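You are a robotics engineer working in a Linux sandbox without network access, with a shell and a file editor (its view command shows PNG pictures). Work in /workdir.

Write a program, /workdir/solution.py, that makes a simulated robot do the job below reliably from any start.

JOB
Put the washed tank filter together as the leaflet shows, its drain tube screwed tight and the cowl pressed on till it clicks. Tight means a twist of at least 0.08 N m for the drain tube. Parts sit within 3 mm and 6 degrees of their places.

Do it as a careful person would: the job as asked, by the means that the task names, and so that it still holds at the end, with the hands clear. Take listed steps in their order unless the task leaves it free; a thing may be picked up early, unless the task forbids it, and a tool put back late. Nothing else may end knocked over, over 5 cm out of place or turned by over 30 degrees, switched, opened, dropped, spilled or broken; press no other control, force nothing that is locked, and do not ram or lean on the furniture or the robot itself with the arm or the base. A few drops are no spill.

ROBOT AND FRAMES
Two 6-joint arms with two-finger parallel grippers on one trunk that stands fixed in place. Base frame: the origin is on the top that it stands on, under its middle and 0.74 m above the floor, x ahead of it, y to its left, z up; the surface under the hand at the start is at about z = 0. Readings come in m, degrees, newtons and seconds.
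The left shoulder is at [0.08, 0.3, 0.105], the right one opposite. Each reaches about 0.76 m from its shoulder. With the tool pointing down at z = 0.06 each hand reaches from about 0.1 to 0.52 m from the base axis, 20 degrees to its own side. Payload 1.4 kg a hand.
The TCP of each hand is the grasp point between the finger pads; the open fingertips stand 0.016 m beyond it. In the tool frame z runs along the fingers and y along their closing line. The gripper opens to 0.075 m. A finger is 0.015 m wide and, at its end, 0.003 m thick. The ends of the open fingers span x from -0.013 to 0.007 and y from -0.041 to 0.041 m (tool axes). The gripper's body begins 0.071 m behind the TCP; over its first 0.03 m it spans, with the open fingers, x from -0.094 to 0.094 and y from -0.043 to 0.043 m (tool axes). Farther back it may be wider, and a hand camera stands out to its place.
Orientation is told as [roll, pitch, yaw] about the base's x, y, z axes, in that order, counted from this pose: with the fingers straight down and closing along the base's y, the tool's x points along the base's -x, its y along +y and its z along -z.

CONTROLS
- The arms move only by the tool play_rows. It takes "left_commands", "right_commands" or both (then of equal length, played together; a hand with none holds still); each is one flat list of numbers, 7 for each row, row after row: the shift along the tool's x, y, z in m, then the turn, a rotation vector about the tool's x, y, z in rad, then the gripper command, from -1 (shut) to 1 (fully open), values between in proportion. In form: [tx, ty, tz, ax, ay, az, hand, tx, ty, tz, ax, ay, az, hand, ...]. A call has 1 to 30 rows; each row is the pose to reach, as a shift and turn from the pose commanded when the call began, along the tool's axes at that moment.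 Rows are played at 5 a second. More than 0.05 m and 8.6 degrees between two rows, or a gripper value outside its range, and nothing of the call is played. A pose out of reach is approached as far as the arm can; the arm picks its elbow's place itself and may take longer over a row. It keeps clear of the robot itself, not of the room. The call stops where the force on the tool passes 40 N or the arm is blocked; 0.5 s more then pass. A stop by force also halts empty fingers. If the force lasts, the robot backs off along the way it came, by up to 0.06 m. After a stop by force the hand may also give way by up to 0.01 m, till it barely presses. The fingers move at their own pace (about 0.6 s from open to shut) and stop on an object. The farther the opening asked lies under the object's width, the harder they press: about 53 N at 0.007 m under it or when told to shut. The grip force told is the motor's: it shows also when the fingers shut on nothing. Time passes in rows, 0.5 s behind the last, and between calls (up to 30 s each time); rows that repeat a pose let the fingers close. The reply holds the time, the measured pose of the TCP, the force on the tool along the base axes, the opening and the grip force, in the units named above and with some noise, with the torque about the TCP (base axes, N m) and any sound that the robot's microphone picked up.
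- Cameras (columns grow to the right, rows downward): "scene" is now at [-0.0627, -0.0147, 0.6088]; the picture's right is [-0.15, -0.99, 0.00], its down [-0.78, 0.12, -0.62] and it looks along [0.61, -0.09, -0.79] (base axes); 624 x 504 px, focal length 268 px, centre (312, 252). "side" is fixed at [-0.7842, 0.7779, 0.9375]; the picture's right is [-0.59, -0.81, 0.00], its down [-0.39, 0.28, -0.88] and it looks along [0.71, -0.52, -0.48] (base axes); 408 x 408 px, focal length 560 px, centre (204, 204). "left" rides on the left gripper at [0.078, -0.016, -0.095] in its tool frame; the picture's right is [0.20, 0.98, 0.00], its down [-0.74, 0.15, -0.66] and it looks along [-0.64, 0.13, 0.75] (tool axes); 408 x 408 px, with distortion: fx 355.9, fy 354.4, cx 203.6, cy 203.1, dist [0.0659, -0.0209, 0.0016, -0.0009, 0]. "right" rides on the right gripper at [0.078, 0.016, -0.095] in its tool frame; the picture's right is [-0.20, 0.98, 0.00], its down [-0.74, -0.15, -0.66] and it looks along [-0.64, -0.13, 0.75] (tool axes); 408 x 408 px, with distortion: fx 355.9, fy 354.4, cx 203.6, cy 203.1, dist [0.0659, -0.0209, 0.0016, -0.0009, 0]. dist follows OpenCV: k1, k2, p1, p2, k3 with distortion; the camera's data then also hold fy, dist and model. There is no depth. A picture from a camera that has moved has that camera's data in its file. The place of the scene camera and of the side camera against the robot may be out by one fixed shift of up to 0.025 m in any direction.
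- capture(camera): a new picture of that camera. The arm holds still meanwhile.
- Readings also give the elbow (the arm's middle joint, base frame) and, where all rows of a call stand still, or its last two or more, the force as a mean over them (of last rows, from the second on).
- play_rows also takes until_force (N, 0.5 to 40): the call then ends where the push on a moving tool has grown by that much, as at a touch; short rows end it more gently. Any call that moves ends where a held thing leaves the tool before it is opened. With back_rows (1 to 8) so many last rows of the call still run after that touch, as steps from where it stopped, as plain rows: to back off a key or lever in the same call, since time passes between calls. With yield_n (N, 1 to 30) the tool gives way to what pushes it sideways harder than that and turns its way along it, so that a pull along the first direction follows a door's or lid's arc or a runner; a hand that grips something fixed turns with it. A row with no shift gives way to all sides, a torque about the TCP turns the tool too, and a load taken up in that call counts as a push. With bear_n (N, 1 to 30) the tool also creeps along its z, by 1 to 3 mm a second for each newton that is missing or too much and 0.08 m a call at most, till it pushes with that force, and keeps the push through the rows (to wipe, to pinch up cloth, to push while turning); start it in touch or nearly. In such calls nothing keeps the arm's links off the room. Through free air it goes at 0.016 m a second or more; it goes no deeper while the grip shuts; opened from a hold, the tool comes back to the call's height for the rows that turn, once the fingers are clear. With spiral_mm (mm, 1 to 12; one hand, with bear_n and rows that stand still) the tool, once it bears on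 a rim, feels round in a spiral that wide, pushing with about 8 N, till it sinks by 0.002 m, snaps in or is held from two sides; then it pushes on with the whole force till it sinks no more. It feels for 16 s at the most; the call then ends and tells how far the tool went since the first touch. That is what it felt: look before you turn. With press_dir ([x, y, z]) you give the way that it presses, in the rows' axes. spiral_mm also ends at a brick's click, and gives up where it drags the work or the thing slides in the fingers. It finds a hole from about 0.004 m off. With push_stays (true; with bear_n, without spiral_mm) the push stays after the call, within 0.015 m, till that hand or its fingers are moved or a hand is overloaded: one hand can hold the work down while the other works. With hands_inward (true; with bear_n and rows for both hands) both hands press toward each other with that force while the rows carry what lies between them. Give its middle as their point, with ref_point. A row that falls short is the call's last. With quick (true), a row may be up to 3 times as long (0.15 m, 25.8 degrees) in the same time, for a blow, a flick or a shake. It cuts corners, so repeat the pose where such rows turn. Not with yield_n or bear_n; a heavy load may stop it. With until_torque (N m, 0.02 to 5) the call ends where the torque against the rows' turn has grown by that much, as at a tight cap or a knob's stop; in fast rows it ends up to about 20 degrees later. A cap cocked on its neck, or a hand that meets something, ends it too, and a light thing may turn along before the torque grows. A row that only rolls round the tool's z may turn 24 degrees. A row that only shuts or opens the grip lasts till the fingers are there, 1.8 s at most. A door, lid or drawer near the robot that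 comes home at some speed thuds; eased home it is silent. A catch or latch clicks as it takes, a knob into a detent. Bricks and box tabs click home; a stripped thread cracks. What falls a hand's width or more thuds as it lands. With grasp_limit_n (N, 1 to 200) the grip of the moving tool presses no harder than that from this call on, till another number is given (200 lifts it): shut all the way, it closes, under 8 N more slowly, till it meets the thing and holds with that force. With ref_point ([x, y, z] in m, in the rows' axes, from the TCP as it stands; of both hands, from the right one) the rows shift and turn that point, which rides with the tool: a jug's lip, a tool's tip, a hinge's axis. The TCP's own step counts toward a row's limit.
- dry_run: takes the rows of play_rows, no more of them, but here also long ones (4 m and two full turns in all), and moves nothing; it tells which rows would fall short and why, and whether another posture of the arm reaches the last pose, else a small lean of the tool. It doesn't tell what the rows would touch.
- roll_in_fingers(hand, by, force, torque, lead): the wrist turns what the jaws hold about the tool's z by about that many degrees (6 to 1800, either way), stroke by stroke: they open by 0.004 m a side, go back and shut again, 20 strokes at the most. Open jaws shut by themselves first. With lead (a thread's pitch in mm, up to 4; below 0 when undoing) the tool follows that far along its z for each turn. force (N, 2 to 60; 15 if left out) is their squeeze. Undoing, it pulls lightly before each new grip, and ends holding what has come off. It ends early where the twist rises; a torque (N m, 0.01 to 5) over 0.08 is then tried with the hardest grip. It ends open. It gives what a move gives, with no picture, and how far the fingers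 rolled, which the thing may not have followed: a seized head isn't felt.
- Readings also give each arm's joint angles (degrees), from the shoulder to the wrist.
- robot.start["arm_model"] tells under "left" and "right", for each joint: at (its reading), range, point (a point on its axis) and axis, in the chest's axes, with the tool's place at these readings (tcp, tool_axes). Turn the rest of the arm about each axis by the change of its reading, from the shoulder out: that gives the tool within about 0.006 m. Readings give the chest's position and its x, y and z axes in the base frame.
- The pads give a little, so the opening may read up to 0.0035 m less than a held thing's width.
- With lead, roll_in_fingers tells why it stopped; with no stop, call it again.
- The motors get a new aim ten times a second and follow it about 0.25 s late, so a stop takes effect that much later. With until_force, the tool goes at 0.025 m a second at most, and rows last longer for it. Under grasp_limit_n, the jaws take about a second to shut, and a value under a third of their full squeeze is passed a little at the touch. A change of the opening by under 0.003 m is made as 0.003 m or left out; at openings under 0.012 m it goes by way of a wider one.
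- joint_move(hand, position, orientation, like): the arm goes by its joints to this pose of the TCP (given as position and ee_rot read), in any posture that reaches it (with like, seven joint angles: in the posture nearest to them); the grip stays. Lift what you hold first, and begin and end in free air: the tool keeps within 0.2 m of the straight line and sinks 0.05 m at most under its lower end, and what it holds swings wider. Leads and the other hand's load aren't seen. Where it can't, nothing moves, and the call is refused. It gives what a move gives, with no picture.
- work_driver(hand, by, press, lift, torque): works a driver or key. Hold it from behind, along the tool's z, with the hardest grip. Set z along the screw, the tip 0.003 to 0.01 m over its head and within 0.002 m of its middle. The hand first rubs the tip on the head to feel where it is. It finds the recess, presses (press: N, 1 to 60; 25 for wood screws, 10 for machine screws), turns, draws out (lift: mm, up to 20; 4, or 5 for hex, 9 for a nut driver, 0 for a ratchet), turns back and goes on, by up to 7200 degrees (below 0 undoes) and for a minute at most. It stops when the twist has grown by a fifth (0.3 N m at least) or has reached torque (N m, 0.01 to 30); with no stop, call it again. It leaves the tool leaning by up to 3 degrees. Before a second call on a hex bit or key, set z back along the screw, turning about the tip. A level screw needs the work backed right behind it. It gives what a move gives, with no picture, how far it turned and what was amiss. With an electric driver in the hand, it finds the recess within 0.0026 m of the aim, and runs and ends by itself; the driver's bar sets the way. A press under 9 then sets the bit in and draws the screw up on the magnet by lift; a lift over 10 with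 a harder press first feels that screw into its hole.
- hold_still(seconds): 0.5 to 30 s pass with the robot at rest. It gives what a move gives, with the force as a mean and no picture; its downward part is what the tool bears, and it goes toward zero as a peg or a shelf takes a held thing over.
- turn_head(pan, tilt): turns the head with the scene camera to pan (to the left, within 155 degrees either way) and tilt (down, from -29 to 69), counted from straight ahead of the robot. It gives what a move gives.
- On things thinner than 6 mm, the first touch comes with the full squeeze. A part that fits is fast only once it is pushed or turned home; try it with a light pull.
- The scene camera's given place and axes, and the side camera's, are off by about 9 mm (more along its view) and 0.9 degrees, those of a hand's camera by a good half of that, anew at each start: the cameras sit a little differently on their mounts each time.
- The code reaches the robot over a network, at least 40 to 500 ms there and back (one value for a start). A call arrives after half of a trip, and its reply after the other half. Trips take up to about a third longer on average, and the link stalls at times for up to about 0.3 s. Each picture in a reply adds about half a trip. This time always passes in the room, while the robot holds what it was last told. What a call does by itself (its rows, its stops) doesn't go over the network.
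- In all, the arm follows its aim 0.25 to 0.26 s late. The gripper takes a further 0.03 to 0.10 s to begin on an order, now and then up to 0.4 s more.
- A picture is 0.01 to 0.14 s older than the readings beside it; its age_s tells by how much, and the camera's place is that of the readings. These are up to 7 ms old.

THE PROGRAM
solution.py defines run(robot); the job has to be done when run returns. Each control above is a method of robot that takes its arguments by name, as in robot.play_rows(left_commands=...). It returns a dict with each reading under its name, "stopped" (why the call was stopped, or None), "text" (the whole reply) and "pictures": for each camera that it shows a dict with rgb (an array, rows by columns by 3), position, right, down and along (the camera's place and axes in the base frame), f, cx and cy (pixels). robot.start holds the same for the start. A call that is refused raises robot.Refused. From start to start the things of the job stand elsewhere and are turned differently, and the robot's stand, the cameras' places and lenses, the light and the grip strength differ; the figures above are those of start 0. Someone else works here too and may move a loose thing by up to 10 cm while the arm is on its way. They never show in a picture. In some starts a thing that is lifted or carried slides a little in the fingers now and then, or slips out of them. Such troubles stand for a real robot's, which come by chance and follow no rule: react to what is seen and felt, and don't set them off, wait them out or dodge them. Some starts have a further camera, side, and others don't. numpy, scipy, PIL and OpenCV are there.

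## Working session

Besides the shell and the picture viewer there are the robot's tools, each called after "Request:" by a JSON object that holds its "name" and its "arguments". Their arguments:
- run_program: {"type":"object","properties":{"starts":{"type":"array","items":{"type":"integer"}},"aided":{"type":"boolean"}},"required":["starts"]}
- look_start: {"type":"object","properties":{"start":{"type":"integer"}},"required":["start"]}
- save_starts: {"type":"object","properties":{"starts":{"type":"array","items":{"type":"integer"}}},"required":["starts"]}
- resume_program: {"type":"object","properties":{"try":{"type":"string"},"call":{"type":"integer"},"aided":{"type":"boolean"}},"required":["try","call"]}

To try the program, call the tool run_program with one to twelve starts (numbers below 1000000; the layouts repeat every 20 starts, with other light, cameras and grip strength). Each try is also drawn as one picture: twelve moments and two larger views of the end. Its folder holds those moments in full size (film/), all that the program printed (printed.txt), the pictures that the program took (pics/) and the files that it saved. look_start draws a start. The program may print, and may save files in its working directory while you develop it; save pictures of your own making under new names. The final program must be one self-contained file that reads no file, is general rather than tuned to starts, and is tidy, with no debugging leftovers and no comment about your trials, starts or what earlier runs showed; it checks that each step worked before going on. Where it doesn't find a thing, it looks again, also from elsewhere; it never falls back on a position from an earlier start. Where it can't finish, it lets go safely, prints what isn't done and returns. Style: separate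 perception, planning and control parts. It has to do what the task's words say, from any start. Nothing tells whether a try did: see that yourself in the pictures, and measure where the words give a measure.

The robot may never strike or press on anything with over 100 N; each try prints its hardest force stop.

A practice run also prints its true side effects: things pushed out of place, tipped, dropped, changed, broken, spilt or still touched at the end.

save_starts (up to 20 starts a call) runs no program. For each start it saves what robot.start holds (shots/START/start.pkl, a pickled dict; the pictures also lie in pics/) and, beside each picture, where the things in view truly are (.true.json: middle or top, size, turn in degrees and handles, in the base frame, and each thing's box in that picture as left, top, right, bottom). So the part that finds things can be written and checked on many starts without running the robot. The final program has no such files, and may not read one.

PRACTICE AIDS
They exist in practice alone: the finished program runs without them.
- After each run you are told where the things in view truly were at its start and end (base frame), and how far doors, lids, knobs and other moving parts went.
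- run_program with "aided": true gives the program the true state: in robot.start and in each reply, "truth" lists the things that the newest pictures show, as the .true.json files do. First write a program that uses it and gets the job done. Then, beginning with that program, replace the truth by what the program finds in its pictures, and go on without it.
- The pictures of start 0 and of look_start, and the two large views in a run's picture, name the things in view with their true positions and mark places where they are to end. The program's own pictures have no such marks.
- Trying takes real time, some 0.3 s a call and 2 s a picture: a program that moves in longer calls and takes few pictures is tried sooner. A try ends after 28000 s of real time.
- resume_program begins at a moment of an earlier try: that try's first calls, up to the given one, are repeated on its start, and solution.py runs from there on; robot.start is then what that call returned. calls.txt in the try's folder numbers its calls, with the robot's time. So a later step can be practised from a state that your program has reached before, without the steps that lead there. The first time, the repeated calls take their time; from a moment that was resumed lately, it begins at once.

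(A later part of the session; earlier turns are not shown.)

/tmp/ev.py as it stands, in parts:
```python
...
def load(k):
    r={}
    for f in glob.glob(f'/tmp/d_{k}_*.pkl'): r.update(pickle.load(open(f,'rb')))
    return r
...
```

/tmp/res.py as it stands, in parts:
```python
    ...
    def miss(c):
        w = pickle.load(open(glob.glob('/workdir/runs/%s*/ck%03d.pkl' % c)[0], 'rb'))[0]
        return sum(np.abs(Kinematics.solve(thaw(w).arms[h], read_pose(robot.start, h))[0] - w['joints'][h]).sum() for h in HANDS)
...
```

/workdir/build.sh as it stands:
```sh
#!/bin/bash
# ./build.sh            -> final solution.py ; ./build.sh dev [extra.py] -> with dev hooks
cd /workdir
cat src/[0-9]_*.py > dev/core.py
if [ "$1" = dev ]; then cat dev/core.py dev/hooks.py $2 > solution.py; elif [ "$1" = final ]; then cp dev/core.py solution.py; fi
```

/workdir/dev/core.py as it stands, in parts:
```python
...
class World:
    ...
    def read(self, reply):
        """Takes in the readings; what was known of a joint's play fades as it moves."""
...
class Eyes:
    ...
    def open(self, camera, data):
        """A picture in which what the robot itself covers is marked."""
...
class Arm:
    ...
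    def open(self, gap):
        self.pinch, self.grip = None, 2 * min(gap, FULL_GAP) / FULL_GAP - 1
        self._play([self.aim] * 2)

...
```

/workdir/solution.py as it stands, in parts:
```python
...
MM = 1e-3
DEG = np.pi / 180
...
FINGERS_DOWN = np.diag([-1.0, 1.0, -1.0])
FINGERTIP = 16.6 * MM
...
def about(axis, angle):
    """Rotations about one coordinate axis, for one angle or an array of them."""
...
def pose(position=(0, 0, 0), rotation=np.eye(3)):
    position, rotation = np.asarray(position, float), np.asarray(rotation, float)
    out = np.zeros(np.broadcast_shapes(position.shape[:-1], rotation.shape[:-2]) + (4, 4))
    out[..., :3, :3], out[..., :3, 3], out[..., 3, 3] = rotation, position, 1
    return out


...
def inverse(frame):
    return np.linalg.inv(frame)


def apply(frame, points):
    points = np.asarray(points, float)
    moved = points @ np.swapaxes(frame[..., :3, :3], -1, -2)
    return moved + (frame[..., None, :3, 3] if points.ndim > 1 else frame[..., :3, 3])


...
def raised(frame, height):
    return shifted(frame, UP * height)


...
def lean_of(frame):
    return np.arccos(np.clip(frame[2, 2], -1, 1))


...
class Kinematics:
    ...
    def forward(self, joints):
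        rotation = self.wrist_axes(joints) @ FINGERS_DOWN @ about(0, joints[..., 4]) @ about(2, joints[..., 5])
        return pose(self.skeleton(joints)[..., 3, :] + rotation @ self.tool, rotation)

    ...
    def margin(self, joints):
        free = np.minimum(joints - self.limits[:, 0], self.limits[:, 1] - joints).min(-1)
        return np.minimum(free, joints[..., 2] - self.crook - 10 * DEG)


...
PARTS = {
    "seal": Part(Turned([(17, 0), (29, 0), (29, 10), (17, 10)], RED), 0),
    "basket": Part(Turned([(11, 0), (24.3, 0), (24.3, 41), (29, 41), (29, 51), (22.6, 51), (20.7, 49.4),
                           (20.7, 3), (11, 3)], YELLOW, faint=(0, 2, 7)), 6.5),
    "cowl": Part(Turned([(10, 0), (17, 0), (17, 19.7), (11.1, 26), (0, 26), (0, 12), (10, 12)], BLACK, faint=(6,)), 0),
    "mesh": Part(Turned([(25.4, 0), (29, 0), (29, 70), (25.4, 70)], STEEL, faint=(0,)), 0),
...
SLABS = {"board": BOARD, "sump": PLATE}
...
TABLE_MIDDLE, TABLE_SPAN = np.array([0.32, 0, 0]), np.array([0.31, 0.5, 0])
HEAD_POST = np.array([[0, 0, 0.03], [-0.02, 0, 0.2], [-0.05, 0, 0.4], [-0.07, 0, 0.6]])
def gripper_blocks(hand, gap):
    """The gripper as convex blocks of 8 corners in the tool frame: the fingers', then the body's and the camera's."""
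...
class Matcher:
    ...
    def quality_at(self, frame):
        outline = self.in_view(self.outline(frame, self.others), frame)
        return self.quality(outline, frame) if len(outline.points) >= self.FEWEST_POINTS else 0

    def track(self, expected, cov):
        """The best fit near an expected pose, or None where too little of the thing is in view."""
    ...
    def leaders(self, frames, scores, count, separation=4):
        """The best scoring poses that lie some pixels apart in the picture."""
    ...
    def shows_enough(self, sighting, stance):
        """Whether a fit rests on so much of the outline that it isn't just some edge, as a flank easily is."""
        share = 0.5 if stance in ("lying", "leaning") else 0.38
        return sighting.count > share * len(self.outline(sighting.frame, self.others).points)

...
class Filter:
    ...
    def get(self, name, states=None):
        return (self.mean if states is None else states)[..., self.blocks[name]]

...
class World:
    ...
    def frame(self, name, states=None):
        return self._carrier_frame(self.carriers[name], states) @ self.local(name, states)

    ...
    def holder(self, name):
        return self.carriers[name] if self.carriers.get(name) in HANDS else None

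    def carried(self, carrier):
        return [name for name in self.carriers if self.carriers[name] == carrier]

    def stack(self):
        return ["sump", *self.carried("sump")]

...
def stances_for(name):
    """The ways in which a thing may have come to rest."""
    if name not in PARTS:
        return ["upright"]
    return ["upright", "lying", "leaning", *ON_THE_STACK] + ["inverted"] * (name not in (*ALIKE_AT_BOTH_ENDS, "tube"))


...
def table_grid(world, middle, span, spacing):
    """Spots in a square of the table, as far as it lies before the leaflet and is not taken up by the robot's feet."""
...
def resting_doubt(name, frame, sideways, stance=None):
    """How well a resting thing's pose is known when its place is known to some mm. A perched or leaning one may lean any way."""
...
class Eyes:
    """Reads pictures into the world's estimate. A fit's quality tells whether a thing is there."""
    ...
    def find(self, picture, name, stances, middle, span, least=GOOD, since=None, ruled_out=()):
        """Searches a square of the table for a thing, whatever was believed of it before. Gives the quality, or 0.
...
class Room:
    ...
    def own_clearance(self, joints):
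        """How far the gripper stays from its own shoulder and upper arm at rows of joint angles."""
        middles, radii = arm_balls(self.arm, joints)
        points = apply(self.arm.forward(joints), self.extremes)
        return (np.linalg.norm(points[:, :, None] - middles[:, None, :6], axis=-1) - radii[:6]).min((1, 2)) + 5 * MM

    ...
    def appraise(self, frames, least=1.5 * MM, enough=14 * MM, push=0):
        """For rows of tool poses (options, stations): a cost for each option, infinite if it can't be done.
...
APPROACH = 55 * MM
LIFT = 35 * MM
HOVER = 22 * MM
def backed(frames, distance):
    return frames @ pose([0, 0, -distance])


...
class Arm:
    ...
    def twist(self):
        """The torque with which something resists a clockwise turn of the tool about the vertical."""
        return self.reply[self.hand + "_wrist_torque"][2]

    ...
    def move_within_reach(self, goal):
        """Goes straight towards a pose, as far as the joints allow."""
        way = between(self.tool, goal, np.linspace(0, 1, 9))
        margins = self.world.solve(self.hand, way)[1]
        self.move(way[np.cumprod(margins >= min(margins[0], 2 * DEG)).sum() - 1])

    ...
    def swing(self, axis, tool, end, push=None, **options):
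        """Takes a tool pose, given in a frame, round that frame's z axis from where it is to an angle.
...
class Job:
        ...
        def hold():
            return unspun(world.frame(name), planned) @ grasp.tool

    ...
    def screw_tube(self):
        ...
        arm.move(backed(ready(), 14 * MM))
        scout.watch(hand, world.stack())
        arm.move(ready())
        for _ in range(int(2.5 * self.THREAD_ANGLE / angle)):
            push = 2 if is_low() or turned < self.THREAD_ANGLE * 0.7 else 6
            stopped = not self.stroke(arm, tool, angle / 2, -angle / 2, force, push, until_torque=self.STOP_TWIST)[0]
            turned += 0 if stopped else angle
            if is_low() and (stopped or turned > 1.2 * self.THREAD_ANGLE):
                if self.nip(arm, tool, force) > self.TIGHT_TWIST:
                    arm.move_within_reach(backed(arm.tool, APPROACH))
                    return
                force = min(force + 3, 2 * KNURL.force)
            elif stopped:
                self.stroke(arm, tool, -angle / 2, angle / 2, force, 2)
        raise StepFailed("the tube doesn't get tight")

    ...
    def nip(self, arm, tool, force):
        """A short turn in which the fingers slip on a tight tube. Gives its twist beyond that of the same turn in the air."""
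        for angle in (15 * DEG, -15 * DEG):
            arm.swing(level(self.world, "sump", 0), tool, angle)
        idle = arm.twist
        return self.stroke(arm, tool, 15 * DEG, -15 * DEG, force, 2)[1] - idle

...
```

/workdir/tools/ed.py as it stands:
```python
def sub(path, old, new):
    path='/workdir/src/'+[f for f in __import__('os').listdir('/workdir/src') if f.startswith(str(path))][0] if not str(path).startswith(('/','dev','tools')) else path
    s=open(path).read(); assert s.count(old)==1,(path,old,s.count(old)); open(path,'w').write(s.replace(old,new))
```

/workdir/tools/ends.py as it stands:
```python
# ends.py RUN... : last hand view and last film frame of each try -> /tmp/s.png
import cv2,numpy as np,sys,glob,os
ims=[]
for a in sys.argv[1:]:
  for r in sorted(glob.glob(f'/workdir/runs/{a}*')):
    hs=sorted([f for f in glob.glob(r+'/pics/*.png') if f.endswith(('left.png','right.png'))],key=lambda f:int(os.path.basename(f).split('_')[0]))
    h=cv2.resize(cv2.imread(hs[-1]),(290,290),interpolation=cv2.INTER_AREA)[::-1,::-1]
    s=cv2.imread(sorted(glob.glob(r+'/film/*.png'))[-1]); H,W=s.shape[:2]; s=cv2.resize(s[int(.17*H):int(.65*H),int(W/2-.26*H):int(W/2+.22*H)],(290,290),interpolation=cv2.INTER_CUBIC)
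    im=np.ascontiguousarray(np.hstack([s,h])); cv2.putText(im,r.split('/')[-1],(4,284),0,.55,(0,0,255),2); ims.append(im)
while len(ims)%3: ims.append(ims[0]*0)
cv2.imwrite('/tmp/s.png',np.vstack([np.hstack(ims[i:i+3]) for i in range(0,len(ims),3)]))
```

```bash
cd /workdir && ./build.sh && python - <<'E'
import ast,re,collections
src=open('dev/core.py').read(); t=ast.parse(src)
defs=[]
for n in ast.walk(t):
    if isinstance(n,(ast.FunctionDef,ast.ClassDef)): defs.append(n.name)
    if isinstance(n,ast.Name) and isinstance(n.ctx,ast.Store): defs.append(n.id)
    if isinstance(n,ast.Attribute) and isinstance(n.ctx,ast.Store): defs.append(n.attr)
    if isinstance(n,ast.arg): defs.append(n.arg)
uses=collections.Counter()
for n in ast.walk(t):
    if isinstance(n,ast.Name) and isinstance(n.ctx,ast.Load): uses[n.id]+=1
    if isinstance(n,ast.Attribute) and isinstance(n.ctx,ast.Load): uses[n.attr]+=1
print('unused',sorted({d for d in defs if not uses[d]}))
# unused locals / args per function
for f in ast.walk(t):
    if isinstance(f,ast.FunctionDef):
        st={n.id for n in ast.walk(f) if isinstance(n,ast.Name) and isinstance(n.ctx,ast.Store)}|{a.arg for a in f.args.args}
        ld={n.id for n in ast.walk(f) if isinstance(n,ast.Name) and isinstance(n.ctx,ast.Load)}
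        u=st-ld-{'_','self'}
        if u: print(f.name,f.lineno,u)
E
awk 'length>120{print FILENAME":"FNR": "$0}' src/*.py | wc -l;  awk 'length>120{print FILENAME":"FNR":"length": "$0}' src/*.py
```

```text
unused ['_']
hides 328 {'eye'}
hides 352 {'eye'}
outline 355 {'eye'}
31
src/2_models.py:204:127: # How a part can come to rest on the stack: its foot's height in its place, that on the rim above, and its greatest lean there.
src/2_models.py:205:128: STACK_RESTS = {"seal": (10, 28, 30), "mesh": (20, 28, 12), "basket": (50, 91, 30), "tube": (14, 54, 30), "cowl": (140, 153, 20)}
src/3_perception.py:139:121:         return np.where(weight > 0, exact[best], 0), weight * np.where(fall[1:-1][best] > 0.3, 1, min(1, 3 / reach) ** 2)
src/3_perception.py:250:121:             starts, reach = self.leaders(frames, scores * (1 - 0.004 * (draws ** 2).sum(1)), 3), min(2 * doubt, 5 * blur)
src/3_perception.py:258:122:         """The frame turned about its axis as far as is in doubt: rings fit at any turn, and a plate's edges are faint."""
src/3_perception.py:485:121:         """Allows for a thing having moved by some mm and degrees along its carrier's axes, a held one about the pads."""
src/3_perception.py:492:124:         """Allows for a thing having slid by some mm where it is; in the fingers it may also have tipped by some degrees."""
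src/3_perception.py:517:123:             heights[np.abs(apply(inverse(self.frame(name)), points)[..., :2]).max(-1) < SLABS[name].half] = SLABS[name].top
src/3_perception.py:576:129:     """How well a resting thing's pose is known when its place is known to some mm. A perched or leaning one may lean any way."""
src/3_perception.py:656:122:             seen = {other for other, quality in qualities.items() if quality > self.GOOD and not self.world.holder(other)}
src/3_perception.py:759:127:                     sighting = matcher.track(start, swing @ (resting_doubt(name, camera @ start, 3, stance) + vague) @ swing.T)
src/3_perception.py:761:121:                         sighting = sighting._replace(quality=(sighting.quality + blanked.quality_at(sighting.frame)) / 2)
src/4_planning.py:44:122:         blocks = apply(world.arms[other].forward(other_posture), np.concatenate(gripper_blocks(other, world.gaps[other])))
src/4_planning.py:45:121:         post = np.concatenate([np.linspace(low, high, 4, endpoint=False) for low, high in zip(HEAD_POST, HEAD_POST[1:])])
src/4_planning.py:47:122:         self.radii = np.r_[radii, np.linalg.norm(np.ptp(blocks, axis=1), axis=1) / 2, 0.06, np.full(len(post) - 1, 0.035)]
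src/4_planning.py:48:124:         self.back, self.side = np.max([[0.25, 0.42], *map(self._far_corner, {handled, *SLABS} & {*world.carried(None)})], 0)
src/4_planning.py:139:127:                 cramped += np.maximum(0, -self.own_clearance(aims) / (2 * MM)) + np.maximum(0, 4 - self.arm.margin(aims) / DEG)
src/4_planning.py:198:121:     return backed(pose([0, hold.aside * MM, hold.height * MM], about(1, -tilt * DEG) @ FINGERS_DOWN), FINGERTIP - beyond)
src/4_planning.py:234:133:     stations = np.stack([*(raised(tools, height) for height in (2 * MM, depth / 2 + MM, depth + HOVER)), backed(tools, APPROACH)], 1)
src/4_planning.py:252:124:                 picking = room.appraise(np.stack([at, backed(at, APPROACH / 2), backed(at, APPROACH), raised(at, LIFT)], 1))
src/4_planning.py:273:124:     spots, radius = table_grid(world, TABLE_MIDDLE, 0.3, 20 * MM), max(PARTS[name].height / 2, PARTS[name].radius) + 10 * MM
src/4_planning.py:298:126:     An upturned part may have to be moved into the open as it is, and be let go a little over the table to get it on its side.
src/4_planning.py:317:122:     """A tool pose at which a held part can be let go out of the way, on the table or else as little over it as can be."""
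src/4_planning.py:347:124:     """A hand for screwing the tube in, its pose over the sump's middle halfway through a stroke, and the stroke's angle."""
src/5_control.py:133:121:             if np.hypot(*misses[-1][:2]) < leeway * across and abs(misses[-1][2]) < leeway * along and swing < 1.2 * DEG:
src/5_control.py:219:123:             if name in qualities and max(qualities.get(member, 0) for member in (name, *world.carried(name))) <= Eyes.GOOD:
src/5_control.py:281:124:         searches += [(False, spot, 0.2, None) for spot in sorted(self.SURVEY, key=lambda spot: np.linalg.norm(spot - last))]
src/5_control.py:290:130:             found = self.eyes.find(self.picture, name, stances_for(name), spot, span, since=since, ruled_out=mistaken * from_head)
src/6_job.py:60:129:         in_place = np.hypot(*miss[:2, 3]) < (4 if name == "seal" else 7) * MM and miss[2, 3] < height and lean_of(miss) < 6 * DEG
src/6_job.py:256:121:         """Turns the tube from one angle to another and lets go under load. Gives whether it got there, and the twist."""
src/6_job.py:268:126:         """A short turn in which the fingers slip on a tight tube. Gives its twist beyond that of the same turn in the air."""
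```

```bash
cd /workdir && rm -rf /tmp/src_045 && cp -r src /tmp/src_045 && cat tools/ed.py && python - <<'E'
exec(open('/workdir/tools/ed.py').read())
sub(2, '''# How a part can come to rest on the stack: its foot's height in its place, that on the rim above, and its greatest lean there.
STACK_RESTS = {"seal": (10, 28, 30), "mesh": (20, 28, 12), "basket": (50, 91, 30), "tube": (14, 54, 30), "cowl": (140, 153, 20)}
''','''# How a part can rest on the stack: its foot's height in its place, that on the rim above, and its greatest lean there.
STACK_RESTS = {"seal": (10, 28, 30), "mesh": (20, 28, 12), "basket": (50, 91, 30), "tube": (14, 54, 30),
               "cowl": (140, 153, 20)}
''')
sub(3,'''        return np.where(weight > 0, exact[best], 0), weight * np.where(fall[1:-1][best] > 0.3, 1, min(1, 3 / reach) ** 2)
''','''        trust = np.where(fall[1:-1][best] > 0.3, 1, min(1, 3 / reach) ** 2)
        return np.where(weight > 0, exact[best], 0), weight * trust
''')
sub(3,'''            starts, reach = self.leaders(frames, scores * (1 - 0.004 * (draws ** 2).sum(1)), 3), min(2 * doubt, 5 * blur)
''','''            starts = self.leaders(frames, scores * (1 - 0.004 * (draws ** 2).sum(1)), 3)
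            reach = min(2 * doubt, 5 * blur)
''')
sub(3,'''"""The frame turned about its axis as far as is in doubt: rings fit at any turn, and a plate's edges are faint."""''',
 '''"""The frame turned about its axis as far as is in doubt: rings fit at any turn, a plate's edges are faint."""''')
sub(3,'''"""Allows for a thing having moved by some mm and degrees along its carrier's axes, a held one about the pads."""''',
 '''"""Allows for a thing having moved by some mm and degrees in its carrier's axes, a held one about the pads."""''')
sub(3,'''"""Allows for a thing having slid by some mm where it is; in the fingers it may also have tipped by some degrees."""''',
 '''"""Allows for a thing having slid by some mm where it is; in the fingers it may also tip by some degrees."""''')
sub(3,'''            heights[np.abs(apply(inverse(self.frame(name)), points)[..., :2]).max(-1) < SLABS[name].half] = SLABS[name].top
''','''            from_middle = np.abs(apply(inverse(self.frame(name)), points)[..., :2]).max(-1)
            heights[from_middle < SLABS[name].half] = SLABS[name].top
''')
sub(3,'''"""How well a resting thing's pose is known when its place is known to some mm. A perched or leaning one may lean any way."""''',
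 '''"""How well a resting thing's pose is known, given its place to some mm. A perched one may lean any way."""''')
sub(3,'''            seen = {other for other, quality in qualities.items() if quality > self.GOOD and not self.world.holder(other)}
''','''            seen = {other for other in qualities if qualities[other] > self.GOOD and not self.world.holder(other)}
''')
sub(3,'''                    sighting = matcher.track(start, swing @ (resting_doubt(name, camera @ start, 3, stance) + vague) @ swing.T)
                    if sighting and matcher.shows_enough(sighting, stance):
                        sighting = sighting._replace(quality=(sighting.quality + blanked.quality_at(sighting.frame)) / 2)
''','''                    cov = resting_doubt(name, camera @ start, 3, stance) + vague
                    sighting = matcher.track(start, swing @ cov @ swing.T)
                    if sighting and matcher.shows_enough(sighting, stance):
                        quality = (sighting.quality + blanked.quality_at(sighting.frame)) / 2
                        sighting = sighting._replace(quality=quality)
''')
sub(4,'''        blocks = apply(world.arms[other].forward(other_posture), np.concatenate(gripper_blocks(other, world.gaps[other])))
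        post = np.concatenate([np.linspace(low, high, 4, endpoint=False) for low, high in zip(HEAD_POST, HEAD_POST[1:])])
        self.balls = np.concatenate([middles, blocks.mean(1), post])
        self.radii = np.r_[radii, np.linalg.norm(np.ptp(blocks, axis=1), axis=1) / 2, 0.06, np.full(len(post) - 1, 0.035)]
        self.back, self.side = np.max([[0.25, 0.42], *map(self._far_corner, {handled, *SLABS} & {*world.carried(None)})], 0)
''','''        blocks = np.concatenate(gripper_blocks(other, world.gaps[other]))
        blocks = apply(world.arms[other].forward(other_posture), blocks)
        post = np.concatenate([np.linspace(*ends, 4, endpoint=False) for ends in zip(HEAD_POST, HEAD_POST[1:])])
        post_radii = np.r_[0.06, np.full(len(post) - 1, 0.035)]
        self.balls = np.concatenate([middles, blocks.mean(1), post])
        self.radii = np.r_[radii, np.linalg.norm(np.ptp(blocks, axis=1), axis=1) / 2, post_radii]
        work = {handled, *SLABS} & {*world.carried(None)}
        self.back, self.side = np.max([[0.25, 0.42], *map(self._far_corner, work)], 0)
''')
sub(4,'''                cramped += np.maximum(0, -self.own_clearance(aims) / (2 * MM)) + np.maximum(0, 4 - self.arm.margin(aims) / DEG)
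''','''                cramped += np.maximum(0, -self.own_clearance(aims) / (2 * MM))
                cramped += np.maximum(0, 4 - self.arm.margin(aims) / DEG)
''')
sub(4,'''    return backed(pose([0, hold.aside * MM, hold.height * MM], about(1, -tilt * DEG) @ FINGERS_DOWN), FINGERTIP - beyond)
''','''    at_fingertips = pose([0, hold.aside * MM, hold.height * MM], about(1, -tilt * DEG) @ FINGERS_DOWN)
    return backed(at_fingertips, FINGERTIP - beyond)
''')
sub(4,'''    stations = np.stack([*(raised(tools, height) for height in (2 * MM, depth / 2 + MM, depth + HOVER)), backed(tools, APPROACH)], 1)
''','''    way_down = [raised(tools, height) for height in (2 * MM, depth / 2 + MM, depth + HOVER)]
    stations = np.stack([*way_down, backed(tools, APPROACH)], 1)
''')
sub(4,'''                picking = room.appraise(np.stack([at, backed(at, APPROACH / 2), backed(at, APPROACH), raised(at, LIFT)], 1))
''','''                stations = np.stack([at, backed(at, APPROACH / 2), backed(at, APPROACH), raised(at, LIFT)], 1)
                picking = room.appraise(stations)
''')
sub(4,'''    spots, radius = table_grid(world, TABLE_MIDDLE, 0.3, 20 * MM), max(PARTS[name].height / 2, PARTS[name].radius) + 10 * MM
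''','''    radius = max(PARTS[name].height / 2, PARTS[name].radius) + 10 * MM
    spots = table_grid(world, TABLE_MIDDLE, 0.3, 20 * MM)
''')
sub(4,'''    An upturned part may have to be moved into the open as it is, and be let go a little over the table to get it on its side.
''','''    An upturned part may have to be moved into the open as it is, and be let go a little over the table to get it on
    its side.
''')
sub(4,'''"""A tool pose at which a held part can be let go out of the way, on the table or else as little over it as can be."""''',
 '''"""A tool pose for letting a held part go out of the way, on the table or else as little over it as can be."""''')
sub(4,'''"""A hand for screwing the tube in, its pose over the sump's middle halfway through a stroke, and the stroke's angle."""''',
 '''"""A hand for screwing the tube in, its pose over the sump halfway through a stroke, and the stroke's angle."""''')
sub(5,'''            if np.hypot(*misses[-1][:2]) < leeway * across and abs(misses[-1][2]) < leeway * along and swing < 1.2 * DEG:
''','''            if max(np.hypot(*misses[-1][:2]) / across, abs(misses[-1][2]) / along) < leeway and swing < 1.2 * DEG:
''')
sub(5,'''            if name in qualities and max(qualities.get(member, 0) for member in (name, *world.carried(name))) <= Eyes.GOOD:
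''','''            members = (name, *world.carried(name))
            if name in qualities and max(qualities.get(member, 0) for member in members) <= Eyes.GOOD:
''')
sub(5,'''        searches += [(False, spot, 0.2, None) for spot in sorted(self.SURVEY, key=lambda spot: np.linalg.norm(spot - last))]
''','''        survey = sorted(self.SURVEY, key=lambda spot: np.linalg.norm(spot - last))
        searches += [(False, spot, 0.2, None) for spot in survey]
''')
sub(5,'''            found = self.eyes.find(self.picture, name, stances_for(name), spot, span, since=since, ruled_out=mistaken * from_head)
''','''            found = self.eyes.find(self.picture, name, stances_for(name), spot, span, since=since,
                                   ruled_out=mistaken if from_head else ())
''')
sub(6,'''        in_place = np.hypot(*miss[:2, 3]) < (4 if name == "seal" else 7) * MM and miss[2, 3] < height and lean_of(miss) < 6 * DEG
        return in_place and (name != "cowl" or any(arm.heard_click for arm in self.arms.values()))
''','''        centred = np.hypot(*miss[:2, 3]) < (4 if name == "seal" else 7) * MM
        clicked = name != "cowl" or any(arm.heard_click for arm in self.arms.values())
        return centred and miss[2, 3] < height and lean_of(miss) < 6 * DEG and clicked
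''')
sub(6,'''"""Turns the tube from one angle to another and lets go under load. Gives whether it got there, and the twist."""''',
 '''"""Turns the tube between two angles and lets go under load. Gives whether it got there, and the twist."""''')
sub(6,'''"""A short turn in which the fingers slip on a tight tube. Gives its twist beyond that of the same turn in the air."""''',
 '''"""A short turn in which the fingers slip on a tight tube. Gives its twist less that of the turn in the air."""''')
E
awk 'length>120{print FILENAME":"FNR":"length": "$0}' src/*.py; ./build.sh final && python -c "import ast;ast.parse(open('solution.py').read());import solution" && cat dev/hooks.py | head -150
```

```text
def sub(path, old, new):
    path='/workdir/src/'+[f for f in __import__('os').listdir('/workdir/src') if f.startswith(str(path))][0] if not str(path).startswith(('/','dev','tools')) else path
    s=open(path).read(); assert s.count(old)==1,(path,old,s.count(old)); open(path,'w').write(s.replace(old,new))


# ---------------- development hooks (not part of the final program) ----------------
import pickle, time, re
np.set_printoptions(precision=2, suppress=True, linewidth=200)
DBG = dict(draw=[], quiet=False)


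def _wrap(cls, name):
    def deco(f):
        orig = getattr(cls, name)
        setattr(cls, name, lambda self, *a, **k: f(orig, self, *a, **k))
    return deco


def thing_name(thing):
    return next((n for n, t in THINGS.items() if t is thing), 'fingers' if len(thing.shapes) == 1 else 'stack')


def _note(self, s, kind):
    if s is not None and not DBG.get('mute'):
        o = self.in_view(self.outline(s.frame, self.others), s.frame)
        if len(o.points):
            px, nm = self.picture.draw(o, s.frame)
            DBG['draw'].append((thing_name(self.thing), kind, s, px, self.picture.agreement(px[None], nm[None])[0]))
    return s


@_wrap(Matcher, 'track')
def _(orig, self, *a, **k): return _note(self, orig(self, *a, **k), 't')


@_wrap(Eyes, '_track')
def _(orig, self, picture, name, placed):  
    n = len(DBG['draw']); DBG['last'] = None
    out = orig(self, picture, name, placed)
    new = DBG['draw'][n:]
    keep = [d for d in new if d[2] is DBG['last']]
    if keep and keep[0] is not new[0]: keep = [(keep[0][0] + '!(%.2f)' % new[0][2].quality,) + keep[0][1:]]
    DBG['draw'][n:] = keep
    return out


@_wrap(Eyes, '_accept')
def _(orig, self, f, s):
    DBG['last'] = s
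    return orig(self, f, s)


@_wrap(Eyes, 'find')
def _(orig, self, picture, name, stances, middle, span, *a, **k):
    n = len(DBG['draw']); DBG['mute'] = True
    t = time.process_time(); q = orig(self, picture, name, stances, middle, span, *a, **k); w = self.world
    DBG['mute'] = False
    if q:
        m = self._matcher(picture, name, picture.free()); f = self._frame_of(picture, name)(None)
        _note(m, Sighting(f, 0, 0, q, 0, 0), 'S')
    if not DBG['quiet']:
        print('   #%d find %s %s in %s span %.2f -> q%.2f %s (%.1fs)' % (LOG['n'], name, ','.join(s[:2] for s in stances), picture.camera, span, q, fmt(w.frame(name)) if q else '', time.process_time() - t))
    if 'job' in LOG and not LOG.get('looking'):
        keep = list(DBG['draw']); cv2.imwrite('v%03d_%s_f.jpg' % (LOG['n'], picture.camera), overlay(picture, 1.5 if picture.camera in HANDS else 1.2)[0], [1, 92]); DBG['draw'] = keep
    return q


def overlay(picture, k=1.5, crop=None):
    im = (np.clip(picture.rgb[:, :, ::-1] * 200, 0, 255) * (0.6 + 0.4 * picture.free()[..., None])).astype(np.uint8)
    im = cv2.resize(im, None, fx=k, fy=k, interpolation=cv2.INTER_CUBIC)
    text = []
    for name, kind, s, px, ag in DBG['draw']:
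        ok = s.quality > Eyes.GOOD and s.surprise < 60
        for (u, v), a in zip(px, ag):
            cv2.circle(im, (int(((u + .5) * k - .5) * 16), int(((v + .5) * k - .5) * 16)), 13, (0, 0, 255) if not ok else (0, 255, 0) if a > .4 else (255, 0, 255), -1, cv2.LINE_AA, 4)
        text.append('%s%s q%.2f n%d s%.0f' % (name, '*' if kind == 'S' else '', s.quality, len(px), s.surprise))
    if crop is not None: im = im[int(crop[1] * k):int(crop[3] * k), int(crop[0] * k):int(crop[2] * k)].copy()
    for i, t in enumerate(text): cv2.putText(im, t, (4, im.shape[0] - 6 - 14 * i), 0, .45, (0, 255, 255), 1, cv2.LINE_AA)
    DBG['draw'] = []
    return im, ' | '.join(text)


def fmt(frame, ref=None):
    f = frame if ref is None else inverse(ref) @ frame
    return '%s axis %s' % (f[:3, 3] * 1e3, f[:2, 2] / DEG if f[2, 2] > .7 else f[:3, 2])


def freeze(w):
    d = copy.deepcopy(vars(w)); d['filter'] = vars(d['filter']); d['arms'] = {h: vars(a) for h, a in d['arms'].items()}
    return d


def thaw(d):
    def make(cls, v): o = cls.__new__(cls); o.__dict__.update(v); return o
    d = copy.deepcopy(d); d['filter'] = make(Filter, d['filter']); d['arms'] = {h: make(Kinematics, a) for h, a in d['arms'].items()}
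    if 'holders' in d: d['carriers'] = d.pop('holders'); d['last_seen'] = {}
    return make(World, d)


LOG = dict(calls=[], looks=0, n=0, t0=time.time())


class Spy:
    def __init__(s, robot): s._r = robot; s.start = robot.start; s.Refused = robot.Refused
    def __getattr__(s, name):
        def call(**k):
            try: r = getattr(s._r, name)(**k)
            finally: LOG['n'] += 1
            LOG['calls'].append((name, k, {a: b for a, b in r.items() if a != 'pictures'}))
            if name == 'capture': LOG['pic'] = r['pictures'][k['camera']]
            elif r.get('stopped') or r.get('heard'):
                print('   #%d %s %s -> STOP %s | HEARD %s' % (LOG['n'], name, {a: b for a, b in k.items() if 'commands' not in a}, r.get('stopped'), r.get('heard')))
            return r
        return call


@_wrap(Job, '__init__')
def _(orig, self, robot):
    LOG['job'] = self; orig(self, Spy(robot))


@_wrap(Scout, '_read')
def _(orig, self, camera):
    w = self.world; a = w.tool(camera) if camera in HANDS else None; DBG['draw'] = []; before = freeze(w)
    LOG['looking'] = True; out = orig(self, camera); LOG['looks'] += 1; LOG['looking'] = False
    im, tx = overlay(self.picture, 1.5 if camera in HANDS else 1.2); cv2.imwrite('v%03d_%s.jpg' % (LOG['n'], camera), im, [1, 88])
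    pickle.dump((before, camera, LOG['pic']), open('w%03d.pkl' % LOG['n'], 'wb'))
    print('  #%d look %s corr %s: %s' % (LOG['n'], camera, None if a is None else difference(w.tool(camera), a)[:3] * 1e3, tx))
    for n in PARTS:
        if w.knows(n) and w.knows('sump') and w.carriers[n] and (n in out or w.holder(n)) and camera in HANDS:
            print('       %s on sump %s' % (n, fmt(w.frame(n), level(w, 'sump', 0))), ('in hand ' + fmt(w.local(n))) if w.holder(n) else '')
    return out


@_wrap(Arm, '_call')
def _(orig, self, aims, **k):
    q0, a0 = self.world.joints[self.hand].copy(), self.aim.copy()
    out = orig(self, aims, **k)
    LOG.setdefault('plays', []).append(dict(hand=self.hand, q0=q0, a0=a0, aims=np.array(aims), q1=self.world.joints[self.hand].copy(), ok=out, k=k, held=self.world.carried(self.hand), n=LOG['n']))
    if LOG.get('pressing'):
        r = self.reply; print('     pressed: tip', (self.fingertips - self.world.frame('sump')[:3, 3]) * 1e3, 'F', r.get(self.hand + '_mean force'), r[self.hand + '_ft_force'], 'T', r[self.hand + '_wrist_torque'], 'lag', (self.aim - self.world.joints[self.hand]) / DEG)
    return out


def _trace(name):
    @_wrap(Arm, name)
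    def _(orig, self, *a, **k):
        LOG['depth'] = LOG.get('depth', 0) + 1; n0 = LOG['n']; LOG['pressing'] = name == 'press'
        try: out = orig(self, *a, **k)
        finally: LOG['depth'] -= 1
        if not LOG['depth']:
            r, h = self.reply, self.hand; g = a[0] if a and np.shape(a[0]) == (4, 4) and name != 'swing' else None
            print('  #%d %s %s(%d)%s' % (LOG['n'], h, name, LOG['n'] - n0, '' if out is None else ' -> %s' % out), 'at', self.tool[:3, 3] * 1e3, '' if g is None else 'miss %s' % (difference(self.tool, g) * np.r_[[1e3] * 3, [1 / DEG] * 3]),
```

```bash
cd /workdir && python - <<'E'
exec(open('/workdir/tools/ed.py').read())
sub(6,'''                if self.nip(arm, tool, force) > self.TIGHT_TWIST:
                    arm.move_within_reach(backed(arm.tool, APPROACH))
''','''                twist = self.nip(arm, tool, force)
                if twist > self.TIGHT_TWIST:
                    print(f"The tube is down and bears a twist of {twist:.2f} N m.")
                    arm.move_within_reach(backed(arm.tool, APPROACH))
''')
E
./build.sh final && python -c "import solution" && grep -n "print\|open(" solution.py | grep -v "arm.open\|\.open(" ; md5sum solution.py; wc solution.py
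```

```text
1047:    def open(self, camera, data):
1770:    def open(self, gap):
1967:                print(f"Setback: {trouble}")
1969:                print(f"Giving up: {trouble}")
1972:        print(f"Not done: the {', the '.join(self.to_do)}." if self.to_do else "The tank filter is together.")
2182:                    print(f"The tube is down and bears a twist of {twist:.2f} N m.")
2268:                print(f"Setback: {trouble}")
85d608c5264c66cf278986ad9ac2afef  solution.py
  2272  13703 116046 solution.py
```

Request:
{"name": "run_program", "arguments": {"starts": [300,301,302,303,304,305,306,307,308,309,310,311]}}

```text
start 300: the program ran to its end; ended at 569 s after 309 calls; force stops 0; side effects: none; picture: runs/046_start300/film.png
truly, at the start (base frame, m): 
truly, at the end (base frame, m): 
The tube is down and bears a twist of 0.15 N m.
The tank filter is together.

start 301: the program ran to its end; ended at 515 s after 305 calls; force stops 0; side effects: none; picture: runs/046_start301/film.png
truly, at the start (base frame, m): 
truly, at the end (base frame, m): 
The tube is down and bears a twist of 0.23 N m.
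The tank filter is together.

start 302: the program ran to its end; ended at 465 s after 297 calls; force stops 0; side effects: none; picture: runs/046_start302/film.png
truly, at the start (base frame, m): 
truly, at the end (base frame, m): 
The tube is down and bears a twist of 0.40 N m.
The tank filter is together.

start 303: the program ran to its end; ended at 472 s after 296 calls; force stops 0; side effects: none; picture: runs/046_start303/film.png
truly, at the start (base frame, m): 
truly, at the end (base frame, m): 
The tube is down and bears a twist of 0.30 N m.
The tank filter is together.

start 304: the program ran to its end; ended at 476 s after 297 calls; force stops 0; side effects: none; picture: runs/046_start304/film.png
truly, at the start (base frame, m): 
truly, at the end (base frame, m): 
The tube is down and bears a twist of 0.24 N m.
The tank filter is together.

start 305: the program ran to its end; ended at 478 s after 302 calls; force stops 0; side effects: none; picture: runs/046_start305/film.png
truly, at the start (base frame, m): 
truly, at the end (base frame, m): 
The tube is down and bears a twist of 0.27 N m.
The tank filter is together.

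start 306: the program ran to its end; ended at 517 s after 299 calls; force stops 0; side effects: none; picture: runs/046_start306/film.png
truly, at the start (base frame, m): 
truly, at the end (base frame, m): 
The tube is down and bears a twist of 0.26 N m.
The tank filter is together.

start 307: the program ran to its end; ended at 538 s after 331 calls; force stops 0; side effects: none; picture: runs/046_start307/film.png
truly, at the start (base frame, m): 
truly, at the end (base frame, m): 
The tube is down and bears a twist of 0.33 N m.
The tank filter is together.

start 308: the program ran to its end; ended at 666 s after 336 calls; force stops 0; side effects: none; picture: runs/046_start308/film.png
truly, at the start (base frame, m): 
truly, at the end (base frame, m): 
Setback: the basket is not where it was
The tube is down and bears a twist of 0.16 N m.
The tank filter is together.

start 309: the program ran to its end; ended at 559 s after 299 calls; force stops 0; side effects: none; picture: runs/046_start309/film.png
truly, at the start (base frame, m): 
truly, at the end (base frame, m): 
The tube is down and bears a twist of 0.22 N m.
The tank filter is together.

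start 310: the program ran to its end; ended at 599 s after 438 calls; force stops 0; side effects: none; picture: runs/046_start310/film.png
truly, at the start (base frame, m): 
truly, at the end (base frame, m): 
Setback: the tube doesn't go into its opening
The tube is down and bears a twist of 0.27 N m.
The tank filter is together.

start 311: the program ran to its end; ended at 590 s after 299 calls; force stops 0; side effects: none; picture: runs/046_start311/film.png
truly, at the start (base frame, m): 
truly, at the end (base frame, m): 
The tube is down and bears a twist of 0.17 N m.
The tank filter is together.
```

```bash
cd /workdir && python tools/ends.py 046; ls runs/046_start310
```

```text
calls.txt
film
film.png
pics
printed.txt
solution.py
```

View /tmp/s.png

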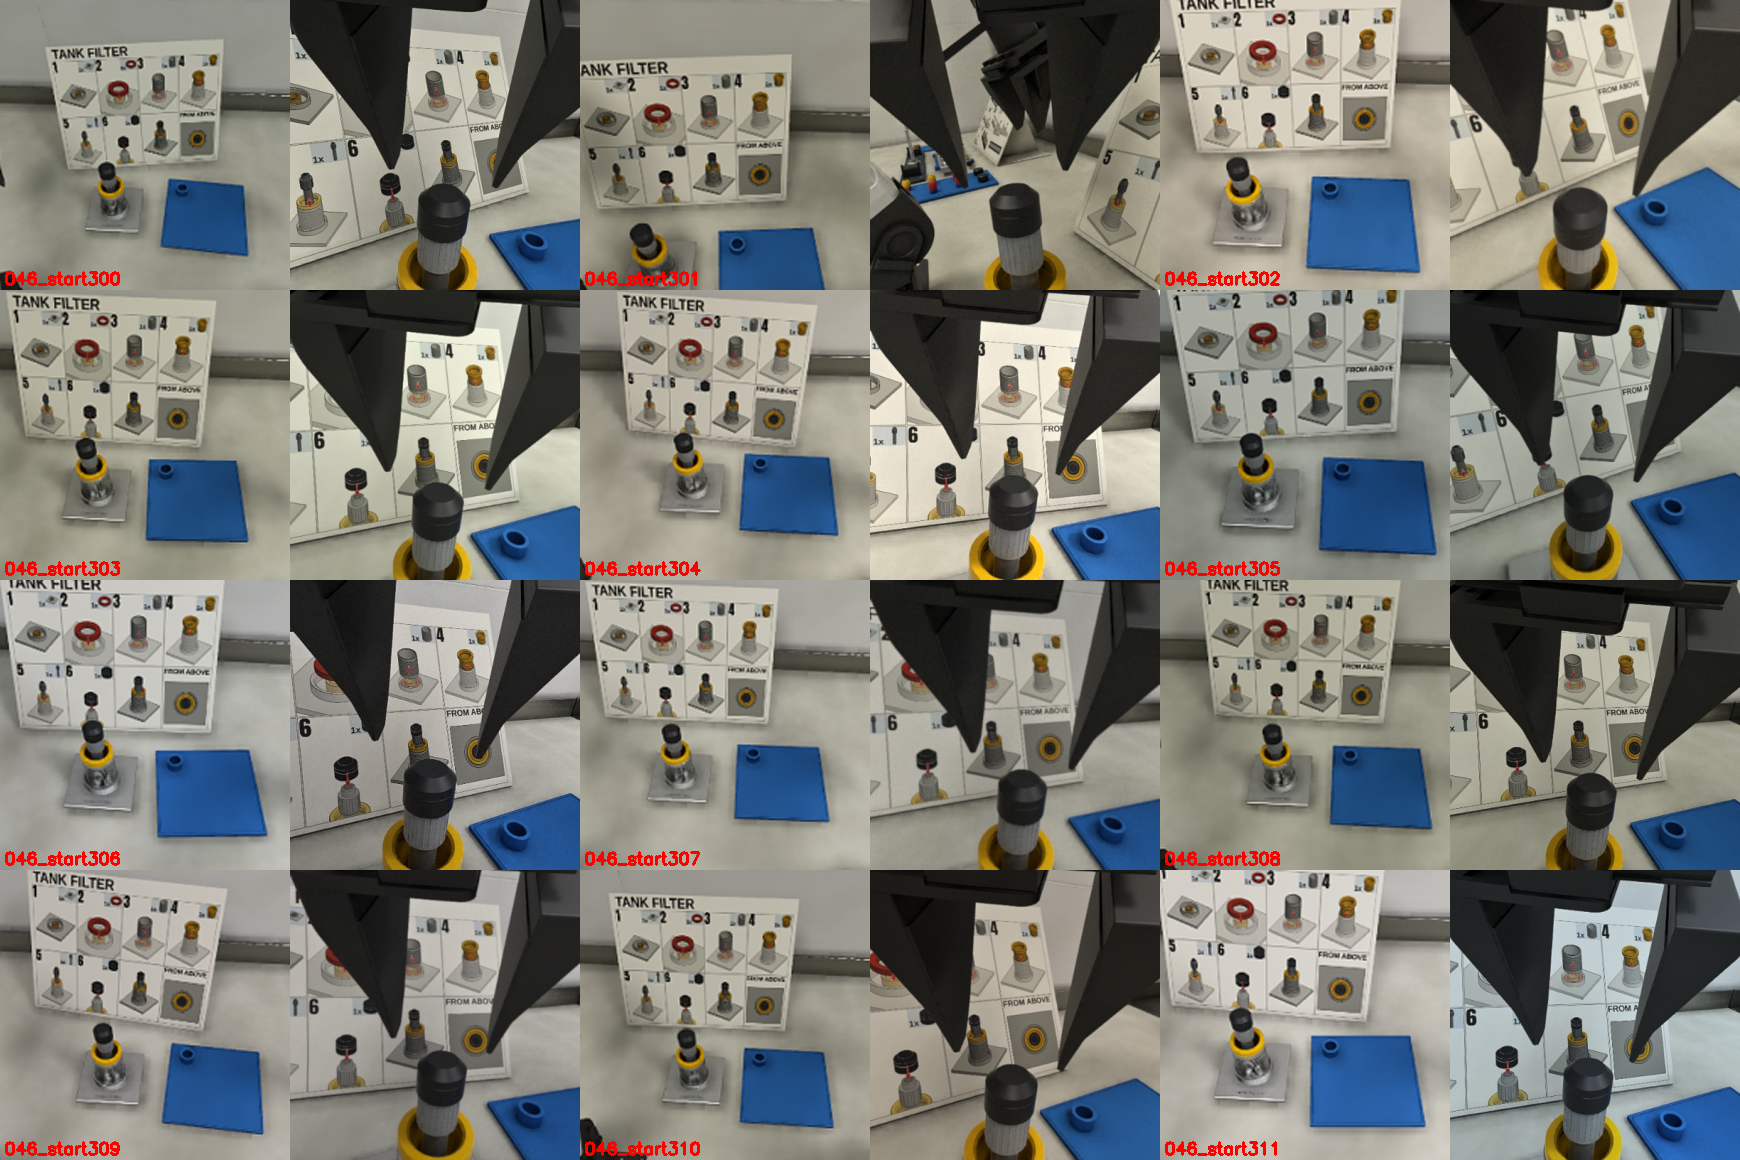

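View /workdir/runs/046_start310/film.png

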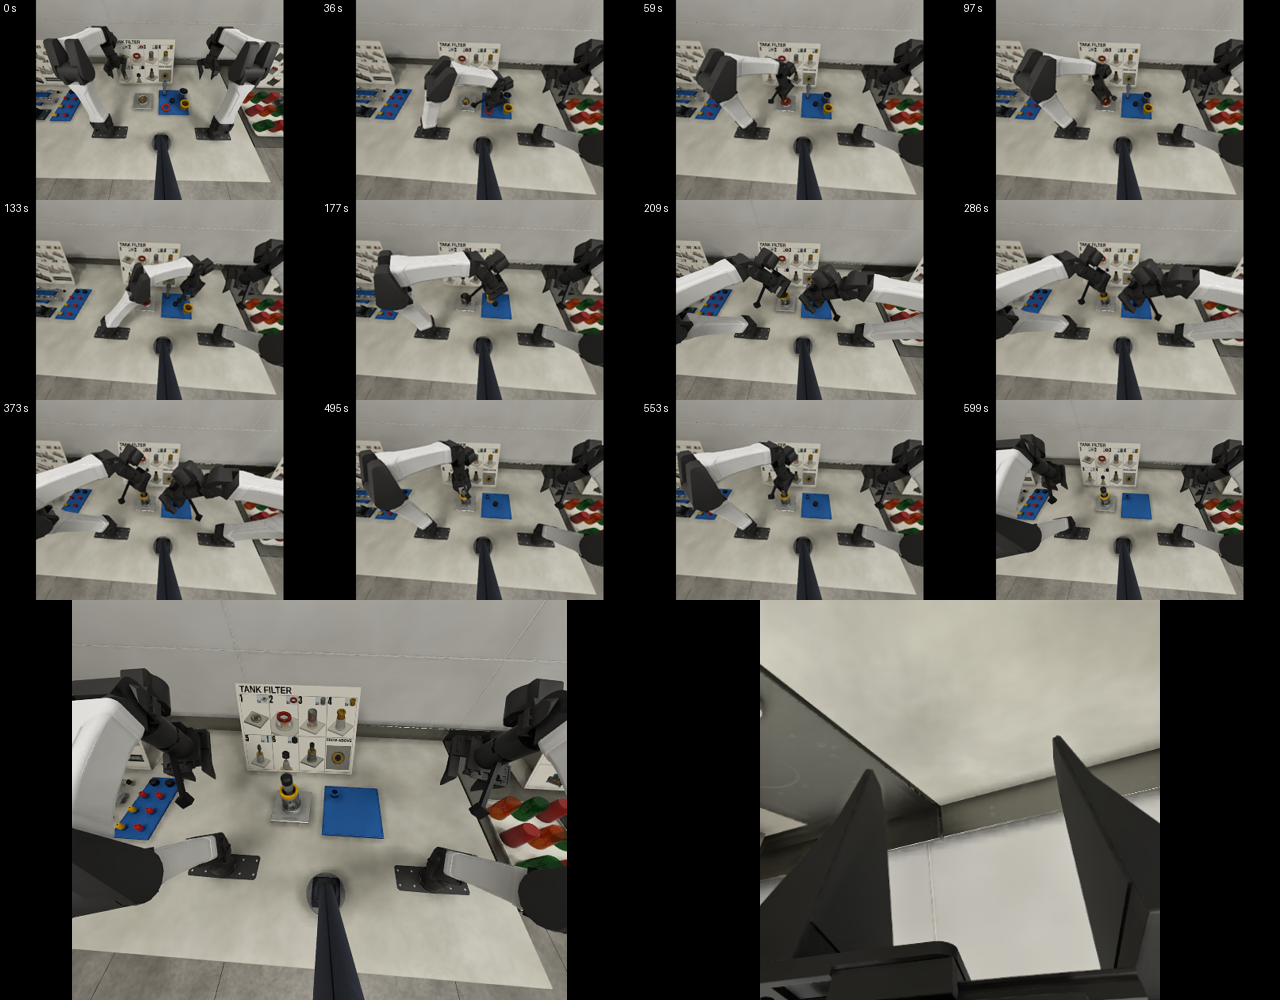

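```bash
cd /workdir && grep -l "doesn't go into" runs/03[6-9]*/printed.txt runs/04*/printed.txt; sed -n 128,175p runs/046_start310/calls.txt | cut -c1-100; ls runs/046_start310/pics | grep png | tr '\n' ' ' | cut -c1-3000
```

```text
runs/037_start116/printed.txt
runs/038_start133/printed.txt
runs/040_start138/printed.txt
runs/045_start213/printed.txt
runs/046_start310/printed.txt
128 187.8 s play_rows
129 187.9 s capture
130 188.3 s capture
131 189.7 s play_rows
132 190.7 s play_rows
133 192.2 s play_rows
134 192.2 s capture
135 192.7 s capture
136 194.5 s play_rows
137 196.0 s play_rows
138 197.5 s play_rows
139 197.6 s capture
140 198.1 s capture
141 200.8 s play_rows
142 203.0 s play_rows
143 204.1 s play_rows
144 204.2 s capture
145 204.6 s capture
146 206.2 s play_rows
147 208.3 s play_rows
148 208.4 s capture
149 208.8 s capture
150 209.2 s capture
151 213.8 s play_rows
152 216.1 s play_rows
153 218.5 s play_rows
154 218.6 s capture
155 220.8 s play_rows
156 220.8 s capture
157 222.8 s play_rows
158 223.8 s play_rows
159 223.8 s capture
160 226.0 s play_rows
161 226.1 s capture
162 228.1 s play_rows
163 228.1 s capture
164 230.4 s play_rows
165 232.0 s play_rows
166 232.1 s capture
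167 232.4 s capture
168 237.1 s play_rows
169 237.2 s capture
170 237.7 s capture
171 240.8 s play_rows
172 240.9 s capture
173 241.3 s capture
174 242.5 s play_rows
175 243.4 s play_rows
000_left.png 000_right.png 000_scene.png 000_side.png 005_scene.png 006_scene.png 009_left.png 011_left.png 015_left.png 017_left.png 021_left.png 023_left.png 026_left.png 029_scene.png 030_left.png 032_left.png 038_left.png 040_left.png 045_left.png 049_left.png 052_left.png 054_left.png 071_left.png 073_left.png 087_scene.png 092_left.png 094_left.png 100_left.png 102_left.png 105_left.png 108_scene.png 109_left.png 111_left.png 114_left.png 119_left.png 123_left.png 127_left.png 128_scene.png 132_left.png 135_left.png 137_left.png 139_left.png 141_left.png 145_scene.png 146_left.png 148_right.png 149_left.png 151_right.png 152_left.png 157_right.png 158_left.png 162_right.png 163_left.png 168_right.png 169_left.png 172_right.png 173_left.png 174_scene.png 178_left.png 181_left.png 184_left.png 186_left.png 188_left.png 191_scene.png 192_left.png 194_right.png 195_left.png 197_right.png 198_left.png 203_right.png 204_left.png 206_right.png 207_left.png 209_right.png 210_left.png 215_right.png 216_left.png 223_right.png 224_left.png 226_right.png 227_left.png 230_right.png 231_left.png 234_right.png 235_left.png 237_right.png 238_left.png 246_right.png 247_left.png 253_right.png 254_left.png 256_right.png 257_left.png 266_right.png 267_left.png 271_right.png 272_left.png 274_right.png 275_left.png 282_right.png 283_left.png 289_right.png 290_left.png 292_right.png 293_left.png 298_right.png 299_left.png 306_right.png 307_left.png 315_scene.png 317_right.png 319_right.png 321_right.png 325_scene.png 326_left.png 328_right.png 329_left.png 331_right.png 332_left.png 338_right.png 339_left.png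 342_right.png 343_left.png 346_right.png 347_left.png 349_right.png 350_left.png 356_right.png 357_left.png 361_right.png 362_left.png 365_right.png 366_left.png 371_left.png 373_left.png 381_left.png 388_left.png 394_left.png 399_left.png 408_left.png 413_left.png 419_left.png 424_left.png 430_left.png 435_left.png 443_left.png 445_scene.png 449_left.png 451_left.png 456_left.png 458_left.png 460_left.png 463_scene.png 464_left.png 466_left.png 468_left.png 470_left.png 474_left.png 477_left.png 
```

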